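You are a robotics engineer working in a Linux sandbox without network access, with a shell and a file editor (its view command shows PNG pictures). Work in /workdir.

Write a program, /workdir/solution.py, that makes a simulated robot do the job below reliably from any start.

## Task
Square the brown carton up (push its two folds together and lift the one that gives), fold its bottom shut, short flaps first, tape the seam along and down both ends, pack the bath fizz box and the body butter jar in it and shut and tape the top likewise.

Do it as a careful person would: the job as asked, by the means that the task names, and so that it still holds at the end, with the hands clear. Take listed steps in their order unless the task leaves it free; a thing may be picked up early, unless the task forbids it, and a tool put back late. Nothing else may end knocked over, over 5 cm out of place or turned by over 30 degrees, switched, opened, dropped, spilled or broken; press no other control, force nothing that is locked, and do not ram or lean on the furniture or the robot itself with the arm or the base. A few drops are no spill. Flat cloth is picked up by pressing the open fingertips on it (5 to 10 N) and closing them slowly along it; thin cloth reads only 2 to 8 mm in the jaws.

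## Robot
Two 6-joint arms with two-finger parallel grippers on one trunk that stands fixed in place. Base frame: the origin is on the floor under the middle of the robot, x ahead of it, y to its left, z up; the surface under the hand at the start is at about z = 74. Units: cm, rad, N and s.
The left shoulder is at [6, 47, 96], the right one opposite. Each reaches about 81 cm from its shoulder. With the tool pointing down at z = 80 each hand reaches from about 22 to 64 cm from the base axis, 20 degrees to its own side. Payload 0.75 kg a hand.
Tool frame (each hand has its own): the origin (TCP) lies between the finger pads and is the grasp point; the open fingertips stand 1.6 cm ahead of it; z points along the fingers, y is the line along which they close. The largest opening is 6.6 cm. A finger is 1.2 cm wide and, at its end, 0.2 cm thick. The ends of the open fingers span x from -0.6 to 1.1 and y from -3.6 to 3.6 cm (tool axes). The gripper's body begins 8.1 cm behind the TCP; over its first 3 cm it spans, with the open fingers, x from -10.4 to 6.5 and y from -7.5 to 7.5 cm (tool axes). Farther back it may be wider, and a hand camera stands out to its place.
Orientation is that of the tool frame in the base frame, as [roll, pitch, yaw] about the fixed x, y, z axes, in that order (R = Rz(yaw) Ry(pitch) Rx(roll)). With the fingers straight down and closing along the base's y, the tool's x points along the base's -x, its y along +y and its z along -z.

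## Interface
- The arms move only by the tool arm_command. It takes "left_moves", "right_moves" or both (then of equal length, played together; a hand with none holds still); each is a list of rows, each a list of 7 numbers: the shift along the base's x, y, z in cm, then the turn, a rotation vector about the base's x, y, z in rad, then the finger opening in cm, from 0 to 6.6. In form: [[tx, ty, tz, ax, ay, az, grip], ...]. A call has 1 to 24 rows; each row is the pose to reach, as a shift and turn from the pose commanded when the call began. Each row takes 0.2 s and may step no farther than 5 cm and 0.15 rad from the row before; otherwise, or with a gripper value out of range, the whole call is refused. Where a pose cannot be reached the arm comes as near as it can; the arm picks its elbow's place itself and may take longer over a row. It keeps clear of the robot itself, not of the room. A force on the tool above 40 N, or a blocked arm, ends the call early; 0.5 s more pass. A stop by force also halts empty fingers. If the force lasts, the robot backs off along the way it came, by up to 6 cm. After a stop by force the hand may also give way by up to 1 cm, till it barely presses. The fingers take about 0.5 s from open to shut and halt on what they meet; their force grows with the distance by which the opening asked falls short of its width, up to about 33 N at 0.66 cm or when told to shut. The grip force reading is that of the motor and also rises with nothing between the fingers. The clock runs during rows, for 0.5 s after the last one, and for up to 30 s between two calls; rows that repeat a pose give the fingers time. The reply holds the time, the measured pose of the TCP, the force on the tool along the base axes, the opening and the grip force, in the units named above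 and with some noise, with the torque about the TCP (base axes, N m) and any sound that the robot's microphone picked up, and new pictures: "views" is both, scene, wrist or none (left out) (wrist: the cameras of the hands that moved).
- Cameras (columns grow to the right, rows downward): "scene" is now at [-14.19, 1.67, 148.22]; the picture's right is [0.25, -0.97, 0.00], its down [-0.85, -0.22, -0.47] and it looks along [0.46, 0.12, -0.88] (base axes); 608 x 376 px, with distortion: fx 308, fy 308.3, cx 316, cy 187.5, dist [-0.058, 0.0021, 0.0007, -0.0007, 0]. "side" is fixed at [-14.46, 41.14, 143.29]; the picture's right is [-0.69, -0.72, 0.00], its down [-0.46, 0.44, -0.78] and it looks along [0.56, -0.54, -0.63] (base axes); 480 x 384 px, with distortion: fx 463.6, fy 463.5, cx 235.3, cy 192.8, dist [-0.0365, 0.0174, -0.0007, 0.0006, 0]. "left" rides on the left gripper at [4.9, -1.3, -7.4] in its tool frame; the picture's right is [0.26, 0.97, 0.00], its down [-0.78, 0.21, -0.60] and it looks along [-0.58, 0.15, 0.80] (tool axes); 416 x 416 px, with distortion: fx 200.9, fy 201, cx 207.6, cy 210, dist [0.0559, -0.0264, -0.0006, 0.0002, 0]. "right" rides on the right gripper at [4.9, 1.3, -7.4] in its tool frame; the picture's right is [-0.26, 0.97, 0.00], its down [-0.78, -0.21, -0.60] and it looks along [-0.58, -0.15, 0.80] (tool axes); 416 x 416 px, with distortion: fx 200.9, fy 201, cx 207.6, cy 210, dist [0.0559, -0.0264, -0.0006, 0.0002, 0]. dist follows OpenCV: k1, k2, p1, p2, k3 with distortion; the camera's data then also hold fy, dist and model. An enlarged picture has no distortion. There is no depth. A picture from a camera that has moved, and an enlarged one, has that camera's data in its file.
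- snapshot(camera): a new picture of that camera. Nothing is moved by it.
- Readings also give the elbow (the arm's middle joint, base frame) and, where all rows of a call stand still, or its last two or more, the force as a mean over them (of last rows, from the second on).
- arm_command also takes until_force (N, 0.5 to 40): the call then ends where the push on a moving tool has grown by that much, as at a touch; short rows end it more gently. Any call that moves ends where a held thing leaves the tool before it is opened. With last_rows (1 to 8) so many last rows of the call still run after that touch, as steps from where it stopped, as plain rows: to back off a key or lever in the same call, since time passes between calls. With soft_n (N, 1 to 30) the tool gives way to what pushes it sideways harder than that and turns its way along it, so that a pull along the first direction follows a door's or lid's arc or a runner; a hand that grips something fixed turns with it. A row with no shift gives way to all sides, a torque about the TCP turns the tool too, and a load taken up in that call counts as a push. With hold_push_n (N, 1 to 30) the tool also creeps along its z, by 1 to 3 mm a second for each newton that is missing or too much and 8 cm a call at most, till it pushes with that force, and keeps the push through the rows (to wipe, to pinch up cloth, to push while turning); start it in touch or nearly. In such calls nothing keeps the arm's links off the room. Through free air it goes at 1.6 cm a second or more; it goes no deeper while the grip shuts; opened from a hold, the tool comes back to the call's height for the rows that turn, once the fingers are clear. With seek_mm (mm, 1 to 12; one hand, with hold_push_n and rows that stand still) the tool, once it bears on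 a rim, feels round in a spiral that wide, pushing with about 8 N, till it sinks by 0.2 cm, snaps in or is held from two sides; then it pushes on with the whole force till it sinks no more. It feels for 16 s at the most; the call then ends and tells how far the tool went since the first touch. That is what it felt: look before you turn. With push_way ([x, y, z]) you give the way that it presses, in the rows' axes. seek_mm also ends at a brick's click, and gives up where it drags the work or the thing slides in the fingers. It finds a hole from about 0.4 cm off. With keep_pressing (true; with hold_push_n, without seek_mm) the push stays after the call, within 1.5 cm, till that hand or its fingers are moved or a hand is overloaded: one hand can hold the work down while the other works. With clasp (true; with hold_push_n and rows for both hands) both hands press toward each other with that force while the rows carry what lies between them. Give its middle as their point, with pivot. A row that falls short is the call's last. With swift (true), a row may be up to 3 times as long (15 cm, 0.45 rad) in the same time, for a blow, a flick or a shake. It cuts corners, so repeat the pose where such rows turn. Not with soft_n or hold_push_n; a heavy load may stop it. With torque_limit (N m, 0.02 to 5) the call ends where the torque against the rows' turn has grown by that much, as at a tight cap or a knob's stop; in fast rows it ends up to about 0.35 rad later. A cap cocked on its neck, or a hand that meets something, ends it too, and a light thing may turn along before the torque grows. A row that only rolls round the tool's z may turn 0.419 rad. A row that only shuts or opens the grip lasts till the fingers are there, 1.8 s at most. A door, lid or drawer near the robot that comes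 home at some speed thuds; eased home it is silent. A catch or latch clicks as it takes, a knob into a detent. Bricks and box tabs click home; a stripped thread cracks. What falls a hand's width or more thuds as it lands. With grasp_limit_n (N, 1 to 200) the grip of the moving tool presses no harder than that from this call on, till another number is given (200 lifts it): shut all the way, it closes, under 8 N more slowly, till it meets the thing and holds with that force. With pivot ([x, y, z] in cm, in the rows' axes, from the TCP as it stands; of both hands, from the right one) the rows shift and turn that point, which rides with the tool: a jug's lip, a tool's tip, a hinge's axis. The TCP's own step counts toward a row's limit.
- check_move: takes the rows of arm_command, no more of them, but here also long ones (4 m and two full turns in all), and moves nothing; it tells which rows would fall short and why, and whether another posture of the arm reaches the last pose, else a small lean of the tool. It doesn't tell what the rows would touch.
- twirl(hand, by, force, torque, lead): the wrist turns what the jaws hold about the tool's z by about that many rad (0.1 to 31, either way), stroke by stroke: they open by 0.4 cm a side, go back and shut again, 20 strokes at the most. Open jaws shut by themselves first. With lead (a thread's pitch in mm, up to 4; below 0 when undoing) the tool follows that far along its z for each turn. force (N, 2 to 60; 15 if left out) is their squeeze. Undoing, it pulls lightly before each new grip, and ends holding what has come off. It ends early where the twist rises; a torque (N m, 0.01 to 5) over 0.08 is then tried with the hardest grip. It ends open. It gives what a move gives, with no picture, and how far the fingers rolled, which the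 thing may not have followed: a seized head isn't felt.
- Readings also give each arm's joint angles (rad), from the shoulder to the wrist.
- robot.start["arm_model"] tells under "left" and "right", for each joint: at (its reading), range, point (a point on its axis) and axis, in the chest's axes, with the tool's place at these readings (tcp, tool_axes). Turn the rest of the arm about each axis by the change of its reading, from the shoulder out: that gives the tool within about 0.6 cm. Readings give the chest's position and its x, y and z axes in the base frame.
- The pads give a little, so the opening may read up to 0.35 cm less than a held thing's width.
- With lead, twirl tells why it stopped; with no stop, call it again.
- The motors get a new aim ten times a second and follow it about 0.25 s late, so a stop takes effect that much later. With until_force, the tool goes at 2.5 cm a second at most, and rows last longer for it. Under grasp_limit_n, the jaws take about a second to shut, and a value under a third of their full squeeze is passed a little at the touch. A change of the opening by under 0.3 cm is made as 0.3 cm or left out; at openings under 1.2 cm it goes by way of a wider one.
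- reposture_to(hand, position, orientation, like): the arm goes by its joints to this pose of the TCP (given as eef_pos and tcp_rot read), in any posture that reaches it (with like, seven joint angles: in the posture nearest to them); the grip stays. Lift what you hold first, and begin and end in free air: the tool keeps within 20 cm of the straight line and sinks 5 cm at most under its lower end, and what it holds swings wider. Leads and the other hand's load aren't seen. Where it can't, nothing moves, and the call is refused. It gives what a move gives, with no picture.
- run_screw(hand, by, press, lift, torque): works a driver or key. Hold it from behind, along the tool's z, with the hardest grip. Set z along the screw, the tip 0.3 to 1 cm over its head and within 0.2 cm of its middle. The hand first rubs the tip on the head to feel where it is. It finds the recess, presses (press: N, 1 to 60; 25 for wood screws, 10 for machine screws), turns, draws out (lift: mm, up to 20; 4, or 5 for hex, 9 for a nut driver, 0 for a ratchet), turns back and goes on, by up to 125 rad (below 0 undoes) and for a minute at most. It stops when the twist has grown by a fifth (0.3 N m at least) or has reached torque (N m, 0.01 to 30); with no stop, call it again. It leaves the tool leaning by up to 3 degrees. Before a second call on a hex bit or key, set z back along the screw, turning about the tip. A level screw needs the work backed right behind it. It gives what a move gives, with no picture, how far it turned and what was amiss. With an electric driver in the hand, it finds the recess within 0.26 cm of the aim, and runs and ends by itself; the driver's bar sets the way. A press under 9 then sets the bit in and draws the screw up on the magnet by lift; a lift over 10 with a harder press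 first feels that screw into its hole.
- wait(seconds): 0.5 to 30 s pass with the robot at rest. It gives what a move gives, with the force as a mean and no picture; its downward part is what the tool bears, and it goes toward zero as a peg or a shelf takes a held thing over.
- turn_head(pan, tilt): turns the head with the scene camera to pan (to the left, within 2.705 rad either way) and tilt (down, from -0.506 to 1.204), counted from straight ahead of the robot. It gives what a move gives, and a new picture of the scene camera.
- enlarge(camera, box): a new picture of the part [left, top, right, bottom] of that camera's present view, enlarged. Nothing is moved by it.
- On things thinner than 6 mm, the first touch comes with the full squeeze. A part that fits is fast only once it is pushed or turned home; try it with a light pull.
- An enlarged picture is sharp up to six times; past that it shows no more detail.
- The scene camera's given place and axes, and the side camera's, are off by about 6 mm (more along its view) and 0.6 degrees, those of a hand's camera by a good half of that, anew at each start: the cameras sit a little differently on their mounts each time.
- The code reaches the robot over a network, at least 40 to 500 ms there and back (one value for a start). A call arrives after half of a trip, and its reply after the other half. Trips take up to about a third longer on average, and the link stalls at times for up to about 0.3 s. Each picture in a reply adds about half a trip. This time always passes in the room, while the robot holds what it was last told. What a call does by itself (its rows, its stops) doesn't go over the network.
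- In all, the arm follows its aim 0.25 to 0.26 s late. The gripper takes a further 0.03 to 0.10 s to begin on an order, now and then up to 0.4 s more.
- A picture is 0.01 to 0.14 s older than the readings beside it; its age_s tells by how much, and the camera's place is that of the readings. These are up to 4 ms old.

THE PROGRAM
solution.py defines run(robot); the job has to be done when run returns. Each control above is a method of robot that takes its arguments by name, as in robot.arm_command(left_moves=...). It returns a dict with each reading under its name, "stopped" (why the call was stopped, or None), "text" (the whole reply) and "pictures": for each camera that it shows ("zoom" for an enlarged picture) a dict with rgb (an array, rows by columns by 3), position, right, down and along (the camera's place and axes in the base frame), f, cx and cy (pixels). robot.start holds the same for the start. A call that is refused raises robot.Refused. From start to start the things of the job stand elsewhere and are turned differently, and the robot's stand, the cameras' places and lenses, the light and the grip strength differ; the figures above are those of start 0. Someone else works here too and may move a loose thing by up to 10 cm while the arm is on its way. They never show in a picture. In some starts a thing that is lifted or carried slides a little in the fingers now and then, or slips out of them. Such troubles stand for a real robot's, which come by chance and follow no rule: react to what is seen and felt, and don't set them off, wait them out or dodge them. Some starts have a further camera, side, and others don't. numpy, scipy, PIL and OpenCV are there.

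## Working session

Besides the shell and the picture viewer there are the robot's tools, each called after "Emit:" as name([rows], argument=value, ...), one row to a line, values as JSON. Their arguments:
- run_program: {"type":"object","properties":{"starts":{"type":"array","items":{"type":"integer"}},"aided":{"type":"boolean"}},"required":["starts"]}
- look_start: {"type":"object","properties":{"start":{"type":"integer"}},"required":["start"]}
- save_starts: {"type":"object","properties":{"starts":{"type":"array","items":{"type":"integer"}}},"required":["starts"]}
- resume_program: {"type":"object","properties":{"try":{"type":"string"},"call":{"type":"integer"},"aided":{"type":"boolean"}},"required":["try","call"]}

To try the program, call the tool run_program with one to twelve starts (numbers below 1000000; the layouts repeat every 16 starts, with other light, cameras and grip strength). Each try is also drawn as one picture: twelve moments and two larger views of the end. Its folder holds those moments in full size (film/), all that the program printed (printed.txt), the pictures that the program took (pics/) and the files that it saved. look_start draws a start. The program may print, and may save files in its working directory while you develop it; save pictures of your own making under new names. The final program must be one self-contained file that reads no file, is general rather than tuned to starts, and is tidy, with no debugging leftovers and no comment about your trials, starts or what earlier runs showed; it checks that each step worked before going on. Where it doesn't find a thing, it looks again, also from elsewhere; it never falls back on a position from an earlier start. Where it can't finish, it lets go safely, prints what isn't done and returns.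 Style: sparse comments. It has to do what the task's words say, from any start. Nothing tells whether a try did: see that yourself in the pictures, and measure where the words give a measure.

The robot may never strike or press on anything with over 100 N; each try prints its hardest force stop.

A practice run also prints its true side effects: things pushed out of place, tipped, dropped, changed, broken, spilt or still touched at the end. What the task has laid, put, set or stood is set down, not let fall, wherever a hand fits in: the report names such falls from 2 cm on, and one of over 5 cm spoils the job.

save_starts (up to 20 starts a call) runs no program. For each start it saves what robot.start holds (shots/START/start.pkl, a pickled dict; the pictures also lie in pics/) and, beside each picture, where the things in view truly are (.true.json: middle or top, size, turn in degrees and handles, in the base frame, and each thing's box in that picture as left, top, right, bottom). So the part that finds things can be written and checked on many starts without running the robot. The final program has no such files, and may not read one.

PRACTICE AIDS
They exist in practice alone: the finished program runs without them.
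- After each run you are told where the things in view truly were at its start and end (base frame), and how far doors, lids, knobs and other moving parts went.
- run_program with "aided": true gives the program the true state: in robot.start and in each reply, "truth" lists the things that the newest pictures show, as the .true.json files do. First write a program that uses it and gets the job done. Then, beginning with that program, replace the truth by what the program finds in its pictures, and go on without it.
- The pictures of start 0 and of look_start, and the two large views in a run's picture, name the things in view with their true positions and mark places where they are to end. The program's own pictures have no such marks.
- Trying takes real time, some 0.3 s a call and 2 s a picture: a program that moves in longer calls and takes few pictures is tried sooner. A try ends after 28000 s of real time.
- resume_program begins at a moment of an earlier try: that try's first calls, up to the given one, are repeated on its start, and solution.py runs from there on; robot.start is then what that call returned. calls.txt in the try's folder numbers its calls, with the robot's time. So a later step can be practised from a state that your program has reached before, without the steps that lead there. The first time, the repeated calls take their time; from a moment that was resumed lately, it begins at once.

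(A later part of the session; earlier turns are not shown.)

```bash
cd /workdir && cat dev/job.py
```

```text
BEND = {'left': 1, 'right': -1}
PARK = {'left': (vec(28, 20, 107), DOWN, 6.6),
        'right': (vec(28, -29, 107), frame(turn(X, 20) @ -Z, x=X), 6.6)}
ASIDE = (vec(30, -50, 106), *PARK['right'][1:])


def tip_at(p, R, grip=None):
    return p - TIP * R[:, 2], R, grip


def raised(pose, by):
    return pose[0] + by * Z, *pose[1:]


def inward(h, yaw, tilt):
    """A hand that leans away from the middle, with its small camera outside."""
    return turn(Z, yaw) @ frame(turn(X, -SIDE[h] * tilt) @ -Z, x=SIDE[h] * Y)


def swept(angle, r, off):
    """Inward and upward place of a point r along a flap and `off` outside it."""
    a = np.radians(angle)
    return r * np.sin(a) - off * np.cos(a), r * np.cos(a) + off * np.sin(a)


def on_long_flap(c, h, angle, tilt, r=5.6, off=0.4, u=0.0):
    side = SIDE[h]
    inside, up = swept(angle, r, off)
    return tip_at(c.at(u, side * (7.7 - inside), 0.4 + up), frame(turn(c.U, -side * tilt) @ -Z, x=-side * c.V), 0)


def on_end(c, h, u, v, up, opening=6.6, lean=25):
    """Fingers spread along the carton, with the one nearer to the robot at u, v, up."""
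    side = SIDE[h]
    M = turn(c.U, -12 if h == 'left' else 24) @ turn(c.V, -side * lean)
    return tip_at(c.at(u, v, up) + M @ c.U * opening / 2, frame(M @ -Z, x=M @ c.V * -side), opening)


def on_far_flap(c, angle):
    inside, up = swept(angle, np.interp(angle, (30, 100), (5.9, 4.6)), 0.3)
    inside += np.interp(angle, (0, 15, 45, 75), (0, 0.8, 0.8, 0))
    return on_end(c, 'right', 10.68 - inside, -0.5, up, np.interp(angle, (15, 60), (1, 5.6)),
                  np.interp(angle, (0, 60), (12, 25)))


def on_near_flap(c, angle):
    inside, up = swept(angle, 5.9, 0.3)
    return on_end(c, 'left', inside - 10.68, np.interp(angle, (0, 60), (0.5, 2.5)), up)


def on_last_flap(c, angle, r=None):
    """The open left hand ends with a fingertip on each long flap."""
    inside, up = swept(angle, r or np.interp(angle, (-50, 30, 90), (6.2, 5.6, 4.3)), 0.3)
    M = turn(c.U, -np.interp(angle, (-60, 0, 75), (32, 20, 0))) @ turn(c.V, -np.interp(angle, (0, 80), (0, 30)))
    return tip_at(c.at(-6.5, 7.7 - inside, 0.4 + up) - 3.3 * M @ c.V, frame(M @ -Z, x=M @ -c.U), 6.6)


class Job:
    def __init__(self, robot):
        self.rig = Rig(robot)
        self.eyes = Eyes(self.rig)
        self.carton = None
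        self.span = None
        self.held = None

    def path(self, h, *poses, **options):
        return self.rig.move({h: poses}, **options)

    def both(self, *steps, **options):
        return self.rig.move({h: [step[h] for step in steps] for h in steps[0]}, **options)

    def fly(self, poses):
        return self.both(poses, free=True, speed=20, spin=0.65)

    def pause(self, seconds):
        self.rig.take(self.rig.robot.wait(seconds=seconds))

    def park(self, *hands):
        self.fly({h: PARK[h] for h in hands or HANDS})

    def pinch(self, across):
        """How far the two hands are held apart against their aims."""
        return (self.rig.lag('left') - self.rig.lag('right')) @ across

    def look(self, flaps=None):
        guess = replace(self.carton, flaps=flaps) if flaps else self.carton
        self.carton = self.eyes.carton(guess)
        return self.carton

    def survey(self):
        for h in HANDS:
            self.rig.repose(h)
        self.rig.swing({'right': ASIDE}, -1, speed=20, spin=0.65)
        self.park('left')
        self.eyes.calibrate()
        box, jar, (p, R) = self.eyes.good('box'), self.eyes.good('jar'), self.eyes.gun()
        goods = min(jar.top[1] - 2.9, box.top[1] - np.abs(heading(box.yaw))[:2] @ (2.4, 6.3))
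        self.span = (p + R @ vec(12.9, 2.6, 0))[1] + 5.4, goods

    def drag(self, flat, goal, angle):
        """Slides and turns the flat carton under two fingertips."""
        across = heading(90 - angle / 2)
        reach = 1 / np.max(np.abs(turn(Z, -flat.yaw) @ across)[:2] / (13, 8.5))

        def hands(k, z):
            mid, arm = flat.mid + (goal - flat.mid) * k, turn(Z, angle * k) @ across * reach
            return {h: tip_at(mid + s * arm + z * Z, inward(h, 0, 22), 0) for h, s in SIDE.items()}

        self.fly(hands(0, 12))
        self.both(hands(0, 3.5))
        self.both(hands(0, 0.3), speed=4)
        self.both(*[hands(k, 0.3) for k in np.linspace(0, 1, 7)[1:]], speed=7)
        self.both(hands(1, 3), speed=6)
        self.both(hands(1, 12), speed=20)
        self.park()

    def arrange(self):
        """Brings the flat carton between the hands, with a fold toward each."""
        right, left = self.span
        low, high = right + 20.5, left - 30
        goal = vec(34, min(max(low, -10), high) if low < high else (low + high) / 2, TABLE)
        middle = vec(38.5, (left + right) / 2, TABLE)
        for _ in range(6):
            flat = self.eyes.flat()
            angle = wrap(-90 - flat.yaw)
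            if abs(angle) < 7 and np.all(np.abs(flat.mid - goal)[:2] < (3, 1.5)):
                return flat
            if abs(angle) > 35 and np.linalg.norm(flat.mid - middle) > 3:
                self.drag(flat, middle, 0)
            else:
                self.drag(flat, goal if abs(angle) < 110 else middle, np.clip(angle, -100, 100))
        raise Trouble('the flat carton does not slide into place')

    def open_up(self, flat, push):
        """Pushes the folds together, lifts the right one and bends the carton past square."""
        rig, yaw = self.rig, flat.yaw + 90
        V = heading(yaw + 90)

        def folds(y, left, right):
            return {h: tip_at(flat.mid + SIDE[h] * y * V + z * Z, inward(h, yaw, 22), 0)
                    for h, z in zip(HANDS, (left, right))}

        self.fly(folds(20, 12, 12))
        self.both(folds(20, 2, 2))
        rig.settle(*HANDS)
        self.both(folds(20, -0.5, -0.5), speed=2)
        left, right = (rig.tip(h)[2] - TABLE + up for h, up in zip(HANDS, (0.1, 0.4)))
        self.both(folds(19.8, left + 0.5, right + 0.5), folds(18.8, left, right), speed=3)
        for y in np.arange(17.6, 15, -0.3):
            self.both(folds(y, left, right), speed=2)
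            if self.pinch(V) > push:
                break
        self.both(folds(y, left, right + 1.2), folds(y - 0.15, left, right + 3.2), speed=2)
        self.both(folds(y - 0.5, left, right + 3.4), speed=2)

        def corners(corner, rise, tilts, squeeze=0.0):
            r, s = np.radians([rise, corner - rise])
            long, short = 21 * (V * np.cos(r) + Z * np.sin(r)), 15 * (Z * np.sin(s) - V * np.cos(s))
            foot = flat.mid + V * (0.5 - (long + short) @ V / 2) + 0.35 * Z
            L, R = (inward(h, yaw, t) for h, t in zip(HANDS, tilts))
            return {'left': tip_at(foot + long + (0.1 - squeeze) * V + L @ vec(0.4, 0, 0.8) * min(1, rise / 15), L),
                    'right': tip_at(foot + short + squeeze * V + R @ vec(0.35, 0, 0.7 * min(1, (corner - rise) / 20)), R)}

        self.both(corners(25, 0, (22, 22), 0.5), speed=4)
        self.both(corners(40, 8, (22, 22), 0.25), corners(60, 20, (25, 22)), speed=5)
        self.both(corners(75, 28, (28, 22)), corners(90, 37, (32, 24)), corners(105, 46, (36, 26)), speed=5)
        self.both(corners(120, 56, (40, 30)), corners(133, 66, (40, 34)), speed=5)
        self.pause(10)
        self.both(corners(120, 68, (38, 40)), corners(108, 72, (36, 46)), corners(100, 78, (35, 50)),
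                  corners(97, 85, (35, 52)), corners(95, 91, (35, 52)), speed=5)
        self.both({'left': (rig.arm['left'].p + 6 * V, None, None),
                   'right': (rig.arm['right'].p - 4 * V + 2 * Z, None, None)}, speed=4)
        self.both({'left': (rig.arm['left'].p + 3 * V + 8 * Z, None, None),
                   'right': (rig.arm['right'].p - 3 * V + 22 * Z, None, None)}, speed=20)
        self.park()
        return Carton(flat.mid + 1.5 * V, yaw, LYING, 15)

    def square_up(self):
        for push in (1.4, 2.0, 2.6, 1.7):
            self.carton = self.eyes.carton(self.open_up(self.arrange(), push))
            if self.carton:
                return
        raise Trouble('the carton does not open')

    def roll_over(self, goal, grasp, thumb, lean):
        """Clasps the long walls, the left fingertips as a pivot, and turns the carton to the goal."""
        rig, start = self.rig, self.look()
        angle = goal.roll - start.roll
        outline = np.array([(u, 0, z) for u in (-11.9 if start.roll == LYING else -4.5, 11.9) for z in (-10.85, 10.85)])

        def hands(k, lift, gap, skew=0.0):
            A = turn(Z, start.yaw + (goal.yaw - start.yaw) * k)
            Q = A @ turn(Y, start.roll + angle * k)
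            mid = start.mid + (goal.mid - start.mid) * k + (lift - (outline @ Q[2]).min()) * Z + Q @ grasp
            poses = {}
            for h, x, grip in (('left', -Z, 0), ('right', A @ turn(Y, thumb + angle * k) @ Z, 6.6)):
                out, t = SIDE[h] * A @ Y, np.radians(np.interp(k, (0, 0.1, 0.85, 1), lean[h]))
                poses[h] = tip_at(mid + out * (7.87 + gap + 0.6 * abs(np.sin(t))) + SIDE[h] * skew / 2 * A @ X,
                                  frame(x * np.sin(t) - out * np.cos(t), x=x), grip)
            return poses

        above = hands(0, 14, 7)
        rig.swing({'left': above['left']}, -1, speed=20, spin=0.65)
        self.fly({'right': above['right']})
        self.both(hands(0, 0, 3.5))
        rig.settle(*HANDS)
        self.both(hands(0, 0, 0.5), speed=4)
        for gap in np.arange(-0.8, -3, -0.3):
            self.both(hands(0, 0, gap), speed=2)
            if self.pinch(start.V) > 2.0:
                break
        self.both(hands(0, 3, gap), speed=4)
        for ks in np.linspace(0, 1, angle // 10 + 1)[1:].reshape(-1, 3):
            self.both(*[hands(k, 3, gap) for k in ks], speed=8)
        self.both(hands(1, 0.3, gap), speed=3)
        self.carton, skew = goal, 0.0
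        for _ in range(4 if start.roll == LYING else 0):
            if abs(self.look().skew) < 1.2:
                break
            skew += np.radians(self.carton.skew) * 15
            self.both(hands(1, 0.3, gap, skew), speed=2)
        self.both(hands(1, -0.1, gap, skew), hands(1, -0.1, 3, skew), speed=3)
        self.both(hands(1, 16, 7), speed=20)
        rig.swing({'left': PARK['left']}, 1, speed=20, spin=0.65)
        self.park('right')
        self.look()

    def stand_up(self):
        self.roll_over(Carton(vec(32.5, -6, TABLE), -14, BOTTOM_UP), vec(-1, 0, 1), 90,
                       {'left': (25, 25, 25, 25), 'right': (0, 0, 10, 10)})

    def turn_over(self):
        goal = Carton(vec(38, np.clip(self.span[1] - 14, -6, -3), TABLE), -15, TOP_UP)
        self.roll_over(goal, vec(1, 0, 0), 17, {'left': (30, 25, 25, 48), 'right': (-12, -9, 15, 20)})

    def splay(self):
        """Bends the long flaps outward, so that they stay out of the way."""
        c = self.look()

        def hands(angle, up=0.0):
            return {h: raised(on_long_flap(c, h, angle, 22, off=-0.6), up) for h in HANDS}

        self.fly(hands(20, 7))
        self.both(hands(20))
        self.rig.settle(*HANDS)
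        self.both(*map(hands, range(0, -106, -15)), speed=7)
        self.both(hands(-80), hands(-50, 1), hands(-50, 9), speed=12)
        self.park()
        self.look((-50, -50, 0, 0))

    def fold(self):
        """Shuts the short flaps, then the long ones, and keeps them down with the left hand."""
        rig, c = self.rig, self.look()
        ready = {'left': on_end(c, 'left', -13, -0.5, 0.3), 'right': on_end(c, 'right', 12.7, -0.5, 5.9, 1, 12)}
        self.fly({'left': on_end(c, 'left', -13, 3, 13), 'right': on_end(c, 'right', 12.7, -4, 11, 1, 12)})
        self.both(ready)
        rig.settle(*HANDS)
        self.path('left', on_end(c, 'left', -11, -0.5, 0), speed=4)
        self.path('right', *[on_far_flap(c, a) for a in (0, 15, 30, 45, 60, 75, 90, 100)], speed=5)
        self.path('left', on_end(c, 'left', -11.8, -0.5, 1), on_end(c, 'left', -11.8, 0.5, 5.9), speed=8)
        self.path('left', *[on_near_flap(c, a) for a in range(0, 91, 15)], speed=5)
        self.path('left', *[on_end(c, 'left', u, 2.5, up) for u, up in ((-3.6, -0.9), (-2.4, -2), (-1.4, -3))], speed=4)
        self.path('right', on_end(c, 'right', 7, -1, 3, 5.6), on_end(c, 'right', 9, -6, 10, 5.6), speed=8)
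        self.path('right', raised(on_long_flap(c, 'right', -70, 40, r=11, u=3), 6))
        c = self.look((-50, -50, 93, 103))
        self.path('right', on_long_flap(c, 'right', -85, 40, r=9.5, u=3))
        rig.settle('right')
        self.path('right', *[on_long_flap(c, 'right', a, 40, u=3) for a in range(-75, 91, 15)], speed=6)
        self.path('left', on_end(c, 'left', -2, 2.5, 0), on_end(c, 'left', -3, 4, 9), speed=8)
        self.fly({'left': raised(on_last_flap(c, -62, r=10), 6)})
        c = self.look((-50, 85, 90, 90))
        self.path('left', on_last_flap(c, -75, r=9.5))
        self.path('left', *[on_last_flap(c, a) for a in range(-75, 91, 15)], speed=6)
        self.path('left', raised(on_last_flap(c, 90), -1), speed=3)
        self.path('right', raised(on_long_flap(c, 'right', 90, 40, u=3), 3),
                  raised(on_long_flap(c, 'right', 60, 40, u=3), 10), speed=10)
        self.fly({'right': ASIDE})
        self.look((90, 90, 90, 90))

    def gauge(self):
        """Measures how the gun sits in the right hand."""
        p, R = self.rig.pos('right'), self.rig.rot('right')
        seen = self.eyes.gun((p + R @ self.held[0], R @ self.held[1]))
        self.held = R.T @ (seen[0] - p), R.T @ seen[1]

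    def take_gun(self):
        rig = self.rig
        origin, G = self.eyes.gun()
        grasp = (origin + G @ vec(4.3, 0, -0.2), G @ frame(turn(X, 12) @ -Z, x=X), 6.0)
        self.fly({'right': raised(grasp, 18)})
        self.path('right', raised(grasp, 6))
        rig.settle('right')
        self.path('right', grasp, speed=6)
        rig.go('right', grip=0)
        self.pause(0.5)
        self.gun_place = grasp
        sag = turn(X, 180) @ turn(Y, 14)
        self.held = vec(0, 0, 1.4) - sag @ vec(4.3, 0, -1.7), sag
        rig.shift('right', 8 * Z, speed=6)
        rig.shift('right', vec(-3, 0, 16), speed=10)
        self.gauge()

    def return_gun(self):
        p, R, _ = self.gun_place
        self.fly({'right': (p + vec(-3, 0, 28), R, 0)})
        self.rig.go('right', p + 8 * Z)
        self.rig.go('right', p + 0.2 * Z, speed=4)
        self.rig.go('right', grip=6.6)
        self.rig.shift('right', 14 * Z)
        self.park()

    def tape(self):
        """Runs the gun up the far end, along the seam and down the near end, and cuts the tape."""
        rig, c = self.rig, self.look()

        def roller(u, up, lean, v=0.0, bank=0.0):
            R = turn(Z, c.yaw) @ turn(X, bank) @ turn(Y, 90 - lean) @ turn(X, 90) @ self.held[1].T
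            return c.at(u, v, up) - R @ (self.held[0] + self.held[1] @ ROLLER), R, 0

        def run(*points, speed=3):
            return self.path('right', *[roller(*point) for point in points], speed=speed)

        def steady(u, up):
            return tip_at(c.at(u, 5.3, up), turn(c.U, -40) @ frame(turn(c.V, 5) @ -Z, x=-c.U), 0)

        clear = 98 - c.at(0, 0, 0)[2]
        rig.shift('right', 6 * Z)
        self.fly({'right': roller(12, clear, 0, -20)})
        run((14.5, 4, -10, -12), (14.5, -4.5, -10), speed=10)
        rig.settle('right')
        self.gauge()
        run((13.5, -4.5, -10), (9.5, -4.5, -10))
        run((9.5, -2, -10), (10.3, 0.3, -10))
        run((10.5, 0.9, -10), (9.5, 0.9, -8), speed=2)
        run((2, 0.8, 0), speed=4)
        rig.shift('left', 3 * Z, speed=6)
        self.path('left', tip_at(c.at(-6, 3, 4), frame(turn(c.V, -10) @ -Z, x=-c.U), 0), steady(-5, 4), steady(1, 3))
        self.path('left', steady(1, -0.8), speed=4)
        run((-9, 0.8, 5), (-11, 1, 3), (-13, 1.2, 3), speed=4)
        bank = max(0, np.degrees(np.arcsin(self.held[1][2, 0])) - 5)
        run((-13.5, 1.5, 3, 0, bank), (-14.5, 1.8, 35, 0, bank), (-15, 2, 53), speed=5)
        self.gauge()
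        run((-13.2, 0.6, 53))
        self.gauge()
        run((-13, 0.6, 53), (-10.6, 0.2, 53), speed=2)
        run((-10.6, -2, 53))
        run((-10.6, -4, 53))
        run((-11.3, -4.5, 40))
        run((-14, -3, 36))
        run((-15, 4, 35), speed=6)
        self.path('left', steady(1, 3), raised(steady(1, 3), 6))
        self.park('left')
        run((-10, clear - 5, 35, -4, bank), (4, clear, 0, -18, bank), speed=14)
        self.gauge()

    def pack(self, name, tilt, off, u, v, slide):
        """Sets a thing down in the carton with the left hand, which leans back by `tilt`."""
        rig = self.rig
        c, good = self.look(), self.eyes.good(name)
        away = unit((good.top - rig.arm['left'].shoulder) * (1, 1, 0))
        d = turn(Z, 60) @ away if name == 'jar' else heading(good.yaw) * np.sign(heading(good.yaw) @ away)

        def leaning(way):
            return frame(way * np.sin(np.radians(tilt)) - Z * np.cos(np.radians(tilt)), x=-way)

        p = good.top - 0.6 * Z + off * d
        self.fly({'left': (p + 16 * Z, leaning(d), 6.6)})
        rig.go('left', p + 5 * Z)
        rig.settle('left')
        self.eyes.wrist(name)
        rig.go('left', p, speed=5)
        rig.go('left', grip=0, grasp_limit_n=12)
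        self.pause(0.5)
        rig.go('left', vec(p[0], p[1], 95), speed=10)

        def inside(du, dv, up):
            return c.at(u + off + du, v + dv, up - 8.3 + good.height), leaning(c.U), None

        self.path('left', inside(0, 4 - v, 16))
        rig.settle('left')
        self.path('left', inside(0, 0, 6), speed=8)
        self.path('left', inside(0, 0, 0.3), inside(slide, 0, 0), speed=4)
        rig.go('left', grip=min(6.6, rig.opening('left') + 1.2), grasp_limit_n=200)
        self.path('left', inside(0, 0, 6), speed=6)
        self.path('left', inside(-1, 4 - v, 16))
        self.park('left')

    def pack_box(self):
        self.pack('box', 18, 1.8, -2.4, -2.3, -0.8)

    def pack_jar(self):
        self.pack('jar', 30, 0, 6.3, 2, 0.3)


STEPS = ['survey', 'square_up', 'stand_up', 'splay', 'fold', 'take_gun', 'tape', 'return_gun', 'turn_over',
         'splay', 'pack_box', 'pack_jar', 'fold', 'take_gun', 'tape', 'return_gun']
```

```bash
cd /workdir && cat dev/stub.py dev/hooks.py res.py && ls runs | tail -12
```

```text
class Eyes:
    def __init__(self,rig): self.rig=rig
    def view(self,P,half,kind,**more):
        g=self.rig; c=g.cams['scene']; H,W=c['rgb'].shape[:2]
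        u,v=project(c,P); hw=half*c['f']/((P-c['position'])@c['along'])
        box=[int(max(0,u-hw)),int(max(0,v-hw)),int(min(W,u+hw)),int(min(H,v+hw))]
        z=g.take(g.robot.enlarge(camera='scene',box=box))['pictures']['zoom']; record(g,kind,z,**more); return truth(g)
    def head(self,pan,tilt):
        g=self.rig; g.take(g.robot.turn_head(pan=pan,tilt=tilt)); record(g,'scene',g.cams['scene'],pan=pan,tilt=tilt)
    def calibrate(self):
        for pan,tilt in((0.7,1.2),(-0.7,1.2),(0,1.2),(0,0.85)): self.head(pan,tilt)
        self.start=truth(self.rig); self.moved=None
    def flat(self):
        g=self.rig; g.take(g.robot.snapshot(camera='scene')); record(g,'scene',g.cams['scene'])
        if MOCK:
            t=self.start['brown carton']; f=Flat(vec(*t['centre'][:2],TABLE)+7.5*heading(t['yaw']),t['yaw'])
            if self.moved: f=Flat(*self.moved)
            return f
        t=carton_truth(truth(g)); t=carton_truth(self.view(t.c,25,'flat'))
        return Flat(vec(*t.c[:2],TABLE),bearing(t.R[:,0]))
    def carton(self,guess):
        T=self.view(guess.mid+(11 if guess.roll!=TOP_UP else 8)*Z,21,'carton',guess=guess)
        if MOCK: return replace(guess,skew=0)
        c=true_carton(T)
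        if c.roll==LYING and c.skew>60: return None
        return c
    def gun(self,guess=None):
        g=self.rig
        if guess is None:
            if not MOCK: g.take(g.robot.snapshot(camera='scene')); record(g,'scene',g.cams['scene'])
            t=truth(g).get('red tape gun') or self.start['red tape gun']; guess=vec(*t['handles'][0]),turn(Z,t['yaw'])
        T=self.view(guess[0]+guess[1]@vec(9,1.5,0),19,'gun',guess=guess)
        return guess if MOCK else gun_truth(T,guess[1]) or guess
    def good(self,name):
        n={'box':'bath fizz box','jar':'body butter jar'}[name]; t=self.start[n]
        t=self.view(vec(*t['centre']),13,name).get(n,t)
        return Good(vec(*t['centre'][:2],t['foot_top_z'][1]),t['yaw'],t['size'][2])
    def wrist(self,name):
        g=self.rig; g.take(g.robot.snapshot(camera='left')); record(g,'wrist_'+name,g.cams['left']); self.good(name)

import json, pickle, os, sys, re, traceback
np.set_printoptions(precision=2, suppress=True, linewidth=160)
MOCK='mock' in os.getcwd()
def log(*a):
    with open('log.txt','a') as f: print(*a, file=f)
def truth(g): return {t['name']:t for t in g.read.get('truth') or []}
def fmt(v,d=1): return ','.join(f'{x:.{d}f}' for x in v)
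WALLS=('front','right','back','left')
def parts_model(c,R,th,fl):
    d=vec(np.cos(th),0,np.sin(th)); n=vec(-np.sin(th),0,np.cos(th)); out={}
    for w,mid,inw,h in(('front',-7.525*d,Z,4.3),('back',7.525*d,-Z,4.3),('right',10.5*X,n,3.9),('left',-10.5*X,-n,3.9)):
        m=mid-0.175*inw
        out['brown carton'+('' if w=='front' else f' {w} wall'),'centre']=m
        for e,s in(('top',1),('bottom',-1)):
            f=np.radians(fl.get((w,e),0)); p=m+s*h*Y
            out[f'brown carton {w} {e} flap','pivot']=p; out[f'brown carton {w} {e} flap','centre']=p+3.8*(s*Y*np.cos(f)+inw*np.sin(f))
    return {k:c+R@v for k,v in out.items()}
class CT: pass
def carton_truth(T):
    fl={(w,e):T[f'brown carton {w} {e} flap']['now'] for w in WALLS for e in('top','bottom') if f'brown carton {w} {e} flap' in T}
    ths=[T[f'brown carton {w} wall']['now'] if w!='back' else 180-T['brown carton back wall']['now'] for w in WALLS[1:] if f'brown carton {w} wall' in T]
    best=None
    for th in ([np.mean(ths)] if ths else range(0,136,1)):
        M=parts_model(np.zeros(3),np.eye(3),np.radians(th),fl); K=[k for k in M if k[0] in T and k[1] in T[k[0]]]
        if len(K)<3: return None
        A=np.array([M[k] for k in K]); B=np.array([T[k[0]][k[1]] for k in K]); a,b=A.mean(0),B.mean(0)
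        r,e=Rot.align_vectors(B-b,A-a)
        if best is None or e<best[0]: best=(e,th,r.as_matrix(),b-r.as_matrix()@a)
    t=CT(); t.err,t.th,t.R,t.c=best; t.fl=fl; return t
def true_carton(T):
    t=carton_truth(T)
    if t is None: return None
    top=t.R[:,1]; mid=vec(t.c[0],t.c[1],TABLE)
    if abs(top[2])<0.7: return Carton(mid,bearing(top),LYING,90-t.th)
    U=t.R[:,0]*np.sign(t.R[0,0]); V=np.cross(Z,U); e='top' if top[2]>0 else 'bottom'
    short=t.R@vec(np.cos(np.radians(t.th)),0,np.sin(np.radians(t.th))); s=np.sign(short@V)
    order=(('back','front') if s>0 else ('front','back'))+(('right','left') if t.R[0,0]>0 else ('left','right'))
    return Carton(mid,bearing(U),TOP_UP if top[2]>0 else BOTTOM_UP,wrap(bearing(short*s)-bearing(V)),tuple(t.fl.get((w,e),np.nan) for w in order))
def gun_truth(T,R0):
    from scipy.optimize import least_squares
    t=T.get('red tape gun')
    if not t: return None
    c,o=vec(*t['centre']),vec(*t['handles'][0])
    def res(w):
        R=expm(w)@R0; dy=(np.arctan2(R[1,0],R[0,0])-np.radians(t['yaw'])+np.pi)%(2*np.pi)-np.pi
        return np.r_[(R@vec(9.34,1.70,0)-(c-o))/0.05, dy*np.hypot(*R[:2,0])/0.006, (np.arccos(np.clip(R[2,2],-1,1))-np.radians(t['tilt']))/0.006, w/0.2]
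    R=expm(least_squares(res,np.zeros(3)).x)@R0
    return (o+c-R@vec(9.34,1.70,0))/2, R
JOB=[None]
def caller():
    f=sys._getframe(2); names=[]
    while f:
        if f.f_code.co_name not in('move','path','both','fly','go','shift','run','swing','<lambda>','park','logged','look','gauge','view') and f.f_locals.get('self') is not None and not names:
            if isinstance(f.f_locals['self'],Job): return f'{f.f_code.co_name}:{f.f_lineno-getattr(Job,f.f_code.co_name,f).__code__.co_firstlineno if hasattr(Job,f.f_code.co_name) else 0}'
        f=f.f_back
    return '?'
def cstate(g,tag='',hands=HANDS):
    T=truth(g); t=carton_truth(T); out=f"{tag} t={g.read['clock']:.0f} "; job=JOB[0]; c=None
    if t:
        c=true_carton(T); out+=f"c={fmt(t.c)} y{c.yaw:.0f} th={t.th:.0f} "
        tilt=np.degrees(np.arcsin(np.clip(t.R[2,1],-1,1)))
        if c.roll==LYING: out+=f"e1z={t.R[2,0]:.2f} "
        else: out+='F['+' '.join('-' if np.isnan(f) else f'{f:.0f}' for f in c.flaps)+'] '
        if 1.5<abs(tilt)<88.5: out+=f'pitch={tilt:.0f} '
    for h in hands:
        p=g.tip(h)
        if c and c.roll!=LYING: p=(p-c.at(0,0,0))@np.column_stack([c.U,c.V,Z])
        out+=f"| {h[0]} {fmt(p)} e={fmt(g.lag(h))} F={fmt(g.force(h),0)} "
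        if g.arm[h].grip==0 and g.opening(h)>0.3: out+=f'o={g.opening(h):.1f} '
    if job and job.held and g.opening('right')>1 and g.arm['right'].grip==0:
        m=gun_truth(T,g.rot('right')@job.held[1])
        if m and c:
            F=np.column_stack([c.U,c.V,Z]); est=g.pos('right')+g.rot('right')@(job.held[0]+job.held[1]@ROLLER); r=m[0]+m[1]@ROLLER
            out+=f"| roller {fmt((r-c.at(0,0,0))@F)} d={fmt((r-est)@F)} lean={np.degrees(np.arctan2(m[1][:,0]@c.U,-m[1][2,0])):.0f} ax={fmt(m[1][:,2]@F,2)} "
    if 'pack' in tag:
        for n in('bath fizz box','body butter jar'):
            if n in T and c: out+=f"| {n[-3:]} {fmt((vec(*T[n]['centre'])-c.at(0,0,0))@np.column_stack([c.U,c.V,Z]))} t{T[n]['tilt']} "
    log(out+(' STOP '+g.read['stopped'][11:90] if g.read['stopped'] else '')+''.join(' SHORT '+str(v)[:110] for k,v in g.read.items() if 'out of reach' in k)+''.join(f' {k}={v}' for k,v in g.read.items() if k=='heard'))
    with open('truth.jsonl','a') as fo: fo.write(json.dumps({'tag':tag,'t':g.read['clock'],'truth':g.read.get('truth'),'aim':{h:[g.arm[h].p.tolist(),g.arm[h].R.tolist()] for h in HANDS},'r':{k:v for k,v in g.read.items() if k not in('pictures','truth','arm_model','text')}})+'\n')
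_move=Rig.move
def logged(self,paths,*a,**k):
    ok=_move(self,paths,*a,**k); cstate(self,caller(),tuple(paths)); return ok
Rig.move=logged
def plain(o):
    if isinstance(o,(Carton,Flat,Good)): return ('@'+type(o).__name__,dict(o.__dict__))
    return o
def unplain(o):
    if isinstance(o,tuple) and len(o)==2 and isinstance(o[0],str) and o[0][:1]=='@': return globals()[o[0][1:]](**o[1])
    return o
def record(g,kind,cam,**more):
    n=len([f for f in os.listdir('.') if f.startswith('look_')])
    cv2.imwrite(f'img_{n:03d}.png',cam['rgb'][...,::-1])
    pickle.dump({'kind':kind,'tag':caller(),'cam':{k:v for k,v in cam.items() if k!='rgb'},'truth':truth(g),'read':{k:v for k,v in g.read.items() if k not in('pictures','truth','arm_model','text')},**{k:plain(v) for k,v in more.items()}},open(f'look_{n:03d}.pkl','wb'))
def save_ck(job,name):
    g=job.rig; g.take(g.robot.wait(seconds=0.5))
    pickle.dump({'arm':{h:dict(g.arm[h].__dict__) for h in HANDS},'cams':g.cams,'read':g.read,'job':{k:plain(v) for k,v in job.__dict__.items() if k not in('rig','eyes')},'eyes':{k:plain(v) for k,v in job.eyes.__dict__.items() if k!='rig'}},open(f'ck_{name}.pkl','wb'))
    log(f"CK {name} {g.read['clock']}")
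def load_ck(robot,path):
    d=pickle.load(open(path,'rb')); g=Rig.__new__(Rig); g.robot=robot; g.read=robot.start if 'left_eef_pos' in robot.start and not MOCK else d['read']; g.cams=d['cams']; g.arm={}
    for h in HANDS:
        g.arm[h]=Arm.__new__(Arm); g.arm[h].__dict__.update(d['arm'][h])
        if MOCK: robot.q[h]=g.arm[h].q; robot.cmd[h]=g.arm[h].sent
    job=Job.__new__(Job); job.rig=g; job.eyes=Eyes(g); job.__dict__.update({k:unplain(v) for k,v in d['job'].items()}); job.eyes.__dict__.update({k:unplain(v) for k,v in d['eyes'].items()})
    return job
def run(robot):
    job=load_ck(robot,CK) if CK else Job(robot); JOB[0]=job
    for i,name in enumerate(STEPS):
        if i<=STAGE or i>LAST: continue
        log(f'== {i} {name}')
        try: getattr(job,name)()
        except Exception as e:
            log('FAILED',traceback.format_exc()[-900:]); print('FAILED in',name,repr(e)[:150])
            if MOCK: raise
            return
        save_ck(job,str(i))
if MOCK:
    _drag=Job.drag
    def drag(self,flat,goal,angle):
        _drag(self,flat,goal,angle); self.eyes.moved=(goal,flat.yaw+angle)
    Job.drag=drag
#!/usr/bin/env python3
"""res.py FILES LAST [RUN STAGE] : builds solution.py, prints the call number to resume from"""
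import sys,re,os,glob
src=''.join(open(f'/workdir/dev/{n}.py').read() for n in sys.argv[1].split(','))+f'\nLAST={sys.argv[2]}\n'
if len(sys.argv)>3:
    run=sys.argv[3]; d=f'/workdir/runs/{run}'
    t=float(re.search(rf'CK {sys.argv[4]} (\S+)',open(d+'/log.txt').read()).group(1))
    L=[l.split() for l in open(d+'/calls.txt') if l[0].isdigit()]
    k=min((l for l in L if 'wait' in l),key=lambda l:abs(float(l[1])-t)); print('resume',run,'call',k)
    src+=f"\nCK={d+'/ck_'+sys.argv[4]+'.pkl'!r}\nSTAGE={sys.argv[4]}\n"
else: src+="\nCK=None\nSTAGE=-1\n"
open('/workdir/solution.py','w').write(src)
042_start44
043_start44
044_start44
045_start44
046_start0
046_start1
046_start12
046_start13
046_start14
046_start6
046_start7
046_start8
```

```bash
cd /workdir && for s in 8 13; do echo "=== $s"; sed -n '/== 2/,$p' runs/046_start$s/log.txt | cut -c1-220; done; echo; sed -n '/== 1/,/== 2/p' runs/046_start13/log.txt | cut -c1-200 | tail -32
```

```text
=== 8
== 2 stand_up
roll_over:18 t=117 c=35.7,-12.5,81.8 y12 th=84 e1z=-0.00 | l 43.5,9.3,103.3 e=-0.3,0.1,-0.9 F=0,-2,5 
roll_over:18 t=120 c=35.7,-12.5,81.8 y12 th=84 e1z=-0.00 | l 31.6,2.3,99.6 e=-0.0,0.2,-0.2 F=-0,-1,4 
roll_over:19 t=123 c=35.7,-12.5,81.8 y12 th=84 e1z=-0.00 | r 37.4,-26.9,100.1 e=-0.3,0.3,0.3 F=3,1,4 
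roll_over:20 t=125 c=35.7,-12.5,81.8 y12 th=84 e1z=-0.00 | l 32.4,-1.4,86.1 e=0.1,-0.0,0.2 F=-5,8,5 | r 36.9,-23.4,86.0 e=-0.1,0.5,0.2 F=-9,-2,6 
roll_over:21 t=126 c=35.7,-12.5,81.8 y12 th=84 e1z=-0.00 | l 32.4,-1.3,85.7 e=0.0,-0.0,-0.1 F=-4,4,4 | r 36.9,-23.9,85.8 e=-0.1,-0.0,-0.0 F=-9,1,7 
roll_over:22 t=128 c=35.3,-14.1,81.9 y26 th=92 e1z=0.00 | l 32.3,-3.2,83.8 e=0.1,0.0,-0.1 F=1,-3,1 | r 38.6,-22.8,85.8 e=0.0,0.0,-0.0 F=3,-2,1  STOP row 4 (left hand): the force on the tool passed its limit at 40 N (the 
roll_over:24 t=130 c=35.5,-14.5,82.0 y29 th=92 e1z=0.01 | l 32.1,-3.7,83.1 e=0.0,-0.0,-0.0 F=1,-0,-2 | r 39.4,-22.7,85.9 e=0.1,0.0,0.0 F=-1,-0,1  STOP row 8 (left hand): the force on the tool passed its limit at 40 N (th
roll_over:24 t=132 c=35.6,-14.9,82.0 y32 th=92 e1z=0.01 | l 31.7,-4.5,83.6 e=0.1,-0.0,0.0 F=1,-2,-1 | r 39.8,-22.9,86.0 e=0.0,0.0,-0.1 F=-0,-2,0  STOP row 9 (left hand): the force on the tool passed its limit at 40 N (th
roll_over:24 t=134 c=35.8,-15.0,82.0 y32 th=92 e1z=0.01 | l 31.8,-4.6,83.5 e=-0.0,-0.0,-0.0 F=0,-0,-1 | r 40.1,-22.9,86.0 e=-0.0,0.0,-0.1 F=-2,0,2  STOP row 9 (left hand): the force on the tool passed its limit at 40 N (
roll_over:24 t=137 c=35.9,-15.3,82.0 y34 th=92 e1z=0.01 | l 31.7,-5.0,83.5 e=0.0,0.1,-0.1 F=-0,0,-1 | r 40.4,-23.0,86.1 e=-0.0,0.0,-0.1 F=-1,-1,1  STOP row 10 (left hand): the force on the tool passed its limit at 40 N (
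roll_over:24 t=139 c=36.1,-15.5,82.0 y35 th=92 e1z=0.02 | l 31.7,-5.3,83.5 e=0.0,0.0,-0.1 F=0,-2,0 | r 40.8,-23.0,86.1 e=-0.0,0.0,-0.1 F=-1,-1,1  STOP row 9 (left hand): the force on the tool passed its limit at 40 N (th
roll_over:24 t=142 c=36.3,-15.7,82.0 y36 th=93 e1z=0.00 | l 31.7,-5.6,83.5 e=-0.0,-0.0,0.0 F=2,-3,0 | r 41.1,-23.1,85.9 e=0.0,0.0,-0.0 F=-0,-2,1  STOP row 10 (left hand): the force on the tool passed its limit at 40 N (t
roll_over:24 t=144 c=36.4,-15.9,82.0 y37 th=93 e1z=0.01 | l 31.6,-5.9,83.5 e=0.0,0.0,-0.0 F=2,-3,0 | r 41.3,-23.1,86.0 e=0.0,0.0,-0.0 F=-1,-1,1  STOP row 10 (left hand): the force on the tool passed its limit at 40 N (th
roll_over:24 t=147 c=36.5,-16.0,82.0 y37 th=92 e1z=0.01 | l 31.6,-6.1,83.5 e=0.0,0.0,-0.0 F=2,-4,1 | r 41.5,-23.2,86.1 e=0.0,0.0,-0.0 F=-1,-1,1  STOP row 9 (left hand): the force on the tool passed its limit at 40 N (the
roll_over:27 t=149 c=36.6,-15.9,83.8 y40 th=84 e1z=0.17 | l 31.3,-6.4,83.6 e=-0.0,-0.0,0.1 F=1,0,-2 | r 41.6,-22.7,89.5 e=-0.0,-0.0,-0.1 F=-6,-1,4  STOP row 11 (right hand): the force on the tool passed its limit at 40 N
roll_over:29 t=152 c=35.5,-13.4,88.6 y37 th=36 e1z=0.67 | l 32.9,-6.1,86.3 e=-0.0,-0.0,-0.0 F=-3,4,3 | r 38.2,-18.7,91.7 e=0.1,0.0,-0.0 F=-8,-2,5  STOP row 8 (left hand): the arm was blocked (hand on something outside); 
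roll_over:29 t=154 c=32.9,-7.8,90.3 y7 th=29 e1z=0.81 pitch=-2 | l 34.4,-2.9,93.0 e=-0.0,0.1,-1.1 F=-10,9,3 | r 33.7,-13.3,93.8 e=0.3,-0.1,-0.3 F=10,2,-9 
roll_over:29 t=156 c=32.3,-6.3,88.7 y-5 th=20 e1z=0.72 | l 34.8,-1.0,88.6 e=0.0,0.2,-1.3 F=-10,8,4 | r 32.5,-11.2,89.5 e=0.2,-0.1,-0.4 F=4,0,6 
roll_over:30 t=158 c=31.6,-6.2,85.9 y-13 th=12 e1z=0.58 | l 34.8,-0.9,85.8 e=0.1,0.3,-1.4 F=2,-1,5 | r 32.5,-11.1,87.0 e=0.3,0.1,-0.2 F=-5,-5,8 
FAILED Traceback (most recent call last):
  File "solution.py", line 911, in run
    try: getattr(job,name)()
         ~~~~~~~~~~~~~~~~~^^
  File "solution.py", line 633, in stand_up
    self.roll_over(Carton(vec(32.5, -6, TABLE), -14, BOTTOM_UP), vec(-1, 0, 1), 90,
    ~~~~~~~~~~~~~~^^^^^^^^^^^^^^^^^^^^^^^^^^^^^^^^^^^^^^^^^^^^^^^^^^^^^^^^^^^^^^^^^
                   {'left': (25, 25, 25, 25), 'right': (0, 0, 10, 10)})
                   ^^^^^^^^^^^^^^^^^^^^^^^^^^^^^^^^^^^^^^^^^^^^^^^^^^^^
  File "solution.py", line 622, in roll_over
    if abs(self.look().skew) < 1.2:
           ^^^^^^^^^^^^^^^^
AttributeError: 'NoneType' object has no attribute 'skew'

=== 13
== 2 stand_up
roll_over:18 t=90 c=35.4,-8.8,84.8 y5 th=83 e1z=-0.99 | l 47.6,12.8,106.2 e=0.2,-0.0,0.1 F=0,-2,4 
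roll_over:18 t=93 c=35.4,-8.8,84.8 y5 th=83 e1z=-0.99 | l 32.8,6.2,99.7 e=-0.2,0.0,-0.2 F=-0,-2,3 
roll_over:19 t=96 c=35.4,-8.8,84.8 y5 th=83 e1z=-0.99 | r 35.7,-23.6,99.8 e=-0.1,0.1,-0.0 F=2,2,5 
roll_over:20 t=98 c=35.4,-8.8,84.8 y5 th=83 e1z=-0.99 | l 33.4,2.5,86.1 e=0.1,-0.1,0.3 F=-5,6,5 | r 35.4,-20.0,86.0 e=-0.1,0.2,0.2 F=-7,-2,6 
roll_over:21 t=100 c=35.4,-8.8,84.8 y5 th=83 e1z=-0.99 | l 33.0,2.7,85.5 e=-0.3,0.0,-0.3 F=2,-1,4 | r 35.5,-20.4,85.8 e=0.1,-0.1,-0.1 F=-7,-1,7 
roll_over:22 t=101 c=35.4,-8.8,84.8 y5 th=83 e1z=-0.99 | l 33.6,-0.4,85.7 e=-0.0,-0.1,-0.1 F=-6,8,3 | r 35.3,-17.3,85.7 e=0.2,-0.1,-0.1 F=-7,-2,7 
roll_over:24 t=103 c=34.5,-9.8,84.9 y14 th=92 e1z=-1.00 | l 33.7,-1.8,85.4 e=0.0,-0.1,-0.5 F=-7,11,4 | r 35.5,-16.3,85.7 e=0.4,-0.3,-0.2 F=-6,-7,7 
roll_over:24 t=104 c=34.7,-9.8,84.8 y15 th=92 e1z=-1.00 | l 33.7,-1.8,85.1 e=-0.0,0.1,-0.7 F=-10,16,5 | r 35.8,-16.2,85.7 e=0.8,-0.5,-0.2 F=-5,-10,5 
roll_over:24 t=104 c=35.0,-9.9,84.9 y17 th=92 e1z=-1.00 | l 33.9,-1.9,85.0 e=0.1,0.3,-0.8 F=-10,20,4 | r 36.2,-16.2,85.6 e=1.2,-0.8,-0.2 F=-3,-15,7 
roll_over:24 t=105 c=35.3,-9.9,84.8 y17 th=92 e1z=-1.00 | l 34.0,-2.0,84.7 e=0.2,0.5,-1.1 F=-12,26,4 | r 36.7,-16.1,85.6 e=1.7,-1.1,-0.2 F=-2,-19,7 
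roll_over:24 t=106 c=35.6,-9.9,84.8 y18 th=92 e1z=-1.00 | l 33.9,-2.1,84.4 e=0.1,0.7,-1.4 F=-13,30,4 | r 37.0,-16.1,85.6 e=2.0,-1.3,-0.2 F=-1,-21,8 
roll_over:27 t=108 c=35.4,-10.0,86.5 y17 th=106 e1z=-1.00 | l 33.9,-2.5,88.0 e=0.1,0.3,-0.8 F=-5,16,-7 | r 36.8,-16.0,88.9 e=1.7,-1.3,0.0 F=13,-14,-6 
roll_over:29 t=110 c=34.0,-8.1,88.8 y5 th=126 e1z=-1.00 pitch=-2 | l 34.3,-2.0,94.1 e=0.1,-0.2,0.4 F=-2,1,-5 | r 34.1,-13.9,93.3 e=0.1,-0.1,-0.4 F=8,1,-9 
roll_over:29 t=112 c=33.1,-7.2,89.1 y-7 th=127 e1z=-1.00 pitch=-2 | l 34.8,-1.0,93.9 e=0.1,-0.1,-0.1 F=-9,8,1 | r 33.1,-13.1,93.9 e=0.1,-0.2,-0.2 F=8,2,-9 
roll_over:29 t=114 c=33.4,-5.8,87.6 y-18 th=132 e1z=-0.96 | l 35.3,-0.3,89.6 e=0.3,-0.0,-0.3 F=-8,8,3 | r 32.1,-12.2,89.6 e=0.0,-0.2,-0.3 F=2,-0,3 
roll_over:30 t=116 c=33.7,-5.6,85.9 y-19 th=135 e1z=-0.89 | l 35.4,-0.3,87.8 e=0.5,0.1,0.5 F=-0,5,10 | r 32.1,-12.2,87.0 e=0.1,-0.2,-0.2 F=-6,-9,7 
roll_over:36 t=120 c=33.5,-6.0,84.9 y21 th=92 e1z=-1.00 | l 29.1,1.1,87.3 e=-0.1,-0.1,0.1 F=8,-6,-6 | r 37.8,-13.5,86.9 e=0.1,-0.1,-0.3 F=-8,-3,5 
roll_over:36 t=121 c=33.5,-6.0,84.9 y21 th=92 e1z=-1.00 | l 29.0,1.1,87.3 e=-0.1,-0.1,0.1 F=8,-6,-6 | r 38.0,-13.6,86.9 e=0.1,-0.0,-0.3 F=-8,-2,5 
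roll_over:36 t=122 c=33.5,-6.0,84.9 y21 th=92 e1z=-1.00 | l 28.7,1.1,87.2 e=-0.1,-0.1,0.0 F=8,-6,-7 | r 38.3,-13.7,86.9 e=0.2,-0.1,-0.3 F=-8,-4,5 
roll_over:36 t=124 c=33.5,-6.0,84.9 y21 th=92 e1z=-1.00 | l 28.5,1.1,87.3 e=-0.1,-0.2,0.1 F=9,-6,-6 | r 38.6,-13.7,87.0 e=0.2,-0.0,-0.2 F=-9,-3,5 
roll_over:37 t=126 c=33.5,-6.0,84.9 y21 th=92 e1z=-1.00 | l 29.8,6.1,86.8 e=-0.0,-0.0,-0.0 F=6,-7,-6 | r 37.2,-18.5,86.6 e=0.1,-0.1,-0.2 F=8,3,-9 
roll_over:38 t=128 c=33.5,-6.0,84.9 y21 th=92 e1z=-1.00 | l 36.9,8.2,103.3 e=-0.2,-0.3,0.4 F=-0,-2,-6 | r 30.0,-20.9,102.5 e=0.2,-0.2,-0.4 F=9,3,-2 
roll_over:39 t=130 c=33.5,-6.0,84.9 y21 th=92 e1z=-1.00 | l 51.0,6.9,113.3 e=-0.1,-0.1,0.1 F=3,-0,-4 
roll_over:39 t=135 c=33.5,-6.0,84.9 y21 th=92 e1z=-1.00 | l 27.8,19.6,106.2 e=-0.2,-0.3,0.8 F=2,-1,-6 
roll_over:40 t=139 c=33.5,-6.0,84.9 y21 th=92 e1z=-1.00 | r 28.1,-28.8,105.8 e=0.1,-0.3,0.3 F=1,-0,-7 
CK 2 140.5

== 1 square_up
drag:9 t=26 c=36.4,-16.3,74.6 y30 th=2 e1z=0.00 | l 33.1,-3.0,85.9 e=0.2,0.2,-0.1 F=-8,10,1 | r 39.9,-29.4,85.7 e=-0.0,-0.1,-0.3 F=2,-0,5 
drag:10 t=27 c=36.4,-16.3,74.6 y30 th=2 e1z=0.00 | l 32.7,-3.1,77.2 e=-0.2,0.1,-0.3 F=2,-3,4 | r 39.8,-29.2,77.5 e=-0.2,0.0,-0.0 F=4,2,5 
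drag:11 t=29 c=36.6,-16.3,74.6 y31 th=2 e1z=0.00 | l 32.6,-3.5,75.1 e=-0.3,-0.2,0.8 F=-10,17,18 | r 40.1,-29.3,75.1 e=0.1,-0.0,0.7 F=-11,-8,23 
drag:12 t=32 c=35.0,-10.4,74.7 y4 th=2 e1z=-0.01 | l 37.8,2.8,75.3 e=0.2,-0.1,1.0 F=6,-7,-1 | r 31.5,-23.0,75.1 e=1.0,-0.0,0.8 F=10,-0,3 
drag:13 t=33 c=34.7,-10.2,74.6 y3 th=2 e1z=0.00 | l 37.3,3.5,76.6 e=-0.2,0.5,-0.4 F=-2,1,-8 | r 30.5,-23.0,77.1 e=0.0,-0.0,0.1 F=4,3,-8 
drag:14 t=34 c=34.7,-10.2,74.6 y3 th=2 e1z=0.00 | l 37.8,3.0,86.4 e=0.3,0.1,0.4 F=-0,1,-6 | r 30.4,-22.7,86.3 e=-0.1,0.3,0.3 F=-3,-0,-8 
drag:15 t=38 c=34.7,-10.2,74.6 y3 th=2 e1z=0.00 | l 28.0,20.3,105.9 e=-0.0,0.3,0.5 F=7,-7,3 | r 28.0,-28.6,105.8 e=-0.1,-0.1,0.3 F=-1,1,-7 
open_up:9 t=42 c=34.7,-10.2,74.6 y3 th=2 e1z=0.00 | l 33.5,9.9,85.8 e=-0.1,0.1,-0.2 F=1,-2,5 | r 35.8,-30.2,85.9 e=-0.1,-0.0,-0.1 F=2,0,5 
open_up:10 t=43 c=34.7,-10.2,74.6 y3 th=2 e1z=0.00 | l 33.4,10.0,75.8 e=-0.2,0.2,-0.2 F=3,-2,4 | r 35.9,-30.2,76.0 e=0.0,-0.0,-0.0 F=4,1,5 
open_up:11 t=44 c=34.7,-10.2,74.6 y3 th=2 e1z=0.00 | l 33.5,9.5,76.0 e=-0.1,-0.3,-0.0 F=-5,7,2 | r 35.8,-30.1,75.9 e=-0.1,0.1,-0.1 F=5,0,0 
open_up:12 t=46 c=34.7,-10.2,74.6 y3 th=2 e1z=0.00 | l 33.7,9.1,74.3 e=0.1,-0.6,0.8 F=-11,15,20 | r 36.1,-30.0,73.9 e=0.2,0.2,0.4 F=-13,-7,18 
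open_up:14 t=48 c=34.7,-10.2,74.6 y3 th=2 e1z=0.00 | l 33.6,8.2,74.4 e=-0.1,-0.4,0.0 F=-6,6,3 | r 36.0,-28.8,74.3 e=0.2,0.2,0.1 F=-7,-3,5 
open_up:16 t=50 c=34.8,-10.5,74.7 y3 th=2 e1z=-0.00 | l 33.8,7.8,74.3 e=0.1,0.4,-0.1 F=-12,23,10 | r 36.4,-28.4,74.2 e=0.6,-0.6,-0.0 F=-8,-15,7 
open_up:16 t=50 c=34.8,-10.5,74.7 y3 th=2 e1z=-0.00 | l 33.9,7.7,74.3 e=0.2,0.7,-0.1 F=-13,28,14 | r 36.5,-28.4,74.2 e=0.8,-0.9,-0.1 F=-8,-17,8 
open_up:19 t=53 c=35.1,-10.4,76.3 y3 th=15 e1z=-0.00 | l 34.0,7.6,74.3 e=0.3,0.7,-0.1 F=-9,23,12 | r 36.2,-28.2,77.4 e=0.5,-0.8,-0.0 F=-2,-13,-8 
open_up:20 t=54 c=35.1,-10.4,76.4 y3 th=15 e1z=-0.00 | l 34.1,7.5,74.3 e=0.3,1.0,-0.1 F=-14,31,17 | r 36.3,-28.2,77.6 e=0.6,-1.1,0.0 F=1,-19,-3 
open_up:30 t=56 c=35.1,-10.0,77.6 y3 th=25 e1z=-0.01 | l 34.2,7.6,74.3 e=0.4,0.5,-0.1 F=8,-1,-4 | r 36.1,-27.3,80.0 e=0.4,-0.7,0.1 F=-2,-12,-5 
open_up:31 t=58 c=35.0,-9.9,82.5 y3 th=59 e1z=-0.32 | l 34.2,6.2,80.7 e=0.4,0.2,0.1 F=-2,5,-6 | r 35.9,-25.6,83.5 e=0.3,-0.2,0.2 F=-1,-5,-6 
open_up:32 t=60 c=34.7,-9.9,88.4 y3 th=108 e1z=-0.71 | l 34.0,1.2,88.8 e=-0.0,-0.1,0.2 F=-1,1,-6 | r 35.5,-20.9,86.8 e=0.1,0.0,0.4 F=-0,-3,-5 
open_up:33 t=62 c=35.0,-9.8,90.7 y4 th=135 e1z=-0.89 | l 34.6,-2.3,92.5 e=0.3,0.4,-0.1 F=-8,18,1 | r 35.4,-17.1,87.6 e=0.3,-0.3,0.2 F=-10,-16,10 
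open_up:35 t=77 c=35.5,-10.2,85.9 y5 th=100 e1z=-1.00 | l 34.4,-2.7,95.2 e=0.1,-0.2,0.7 F=-6,9,2 | r 35.4,-17.0,75.0 e=0.2,0.1,0.0 F=-6,-6,6 
open_up:37 t=80 c=35.4,-8.8,84.8 y5 th=83 e1z=-0.99 | l 33.9,3.4,94.9 e=-0.0,-0.1,0.4 F=9,-10,1 | r 35.3,-21.1,77.0 e=-0.1,0.0,-0.0 F=8,2,-9 
open_up:39 t=82 c=35.4,-8.8,84.8 y5 th=83 e1z=-0.99 | l 33.9,6.5,103.2 e=0.1,0.0,0.7 F=0,-0,-6 | r 35.2,-24.2,99.3 e=-0.3,-0.1,0.3 F=-0,1,-7 
open_up:41 t=85 c=35.4,-8.8,84.8 y5 th=83 e1z=-0.99 | l 28.1,20.1,106.3 e=0.1,0.1,0.9 F=2,-1,-7 | r 27.8,-28.6,105.8 e=-0.2,-0.1,0.3 F=0,-1,-7 
CK 1 86.6
== 2 stand_up
```

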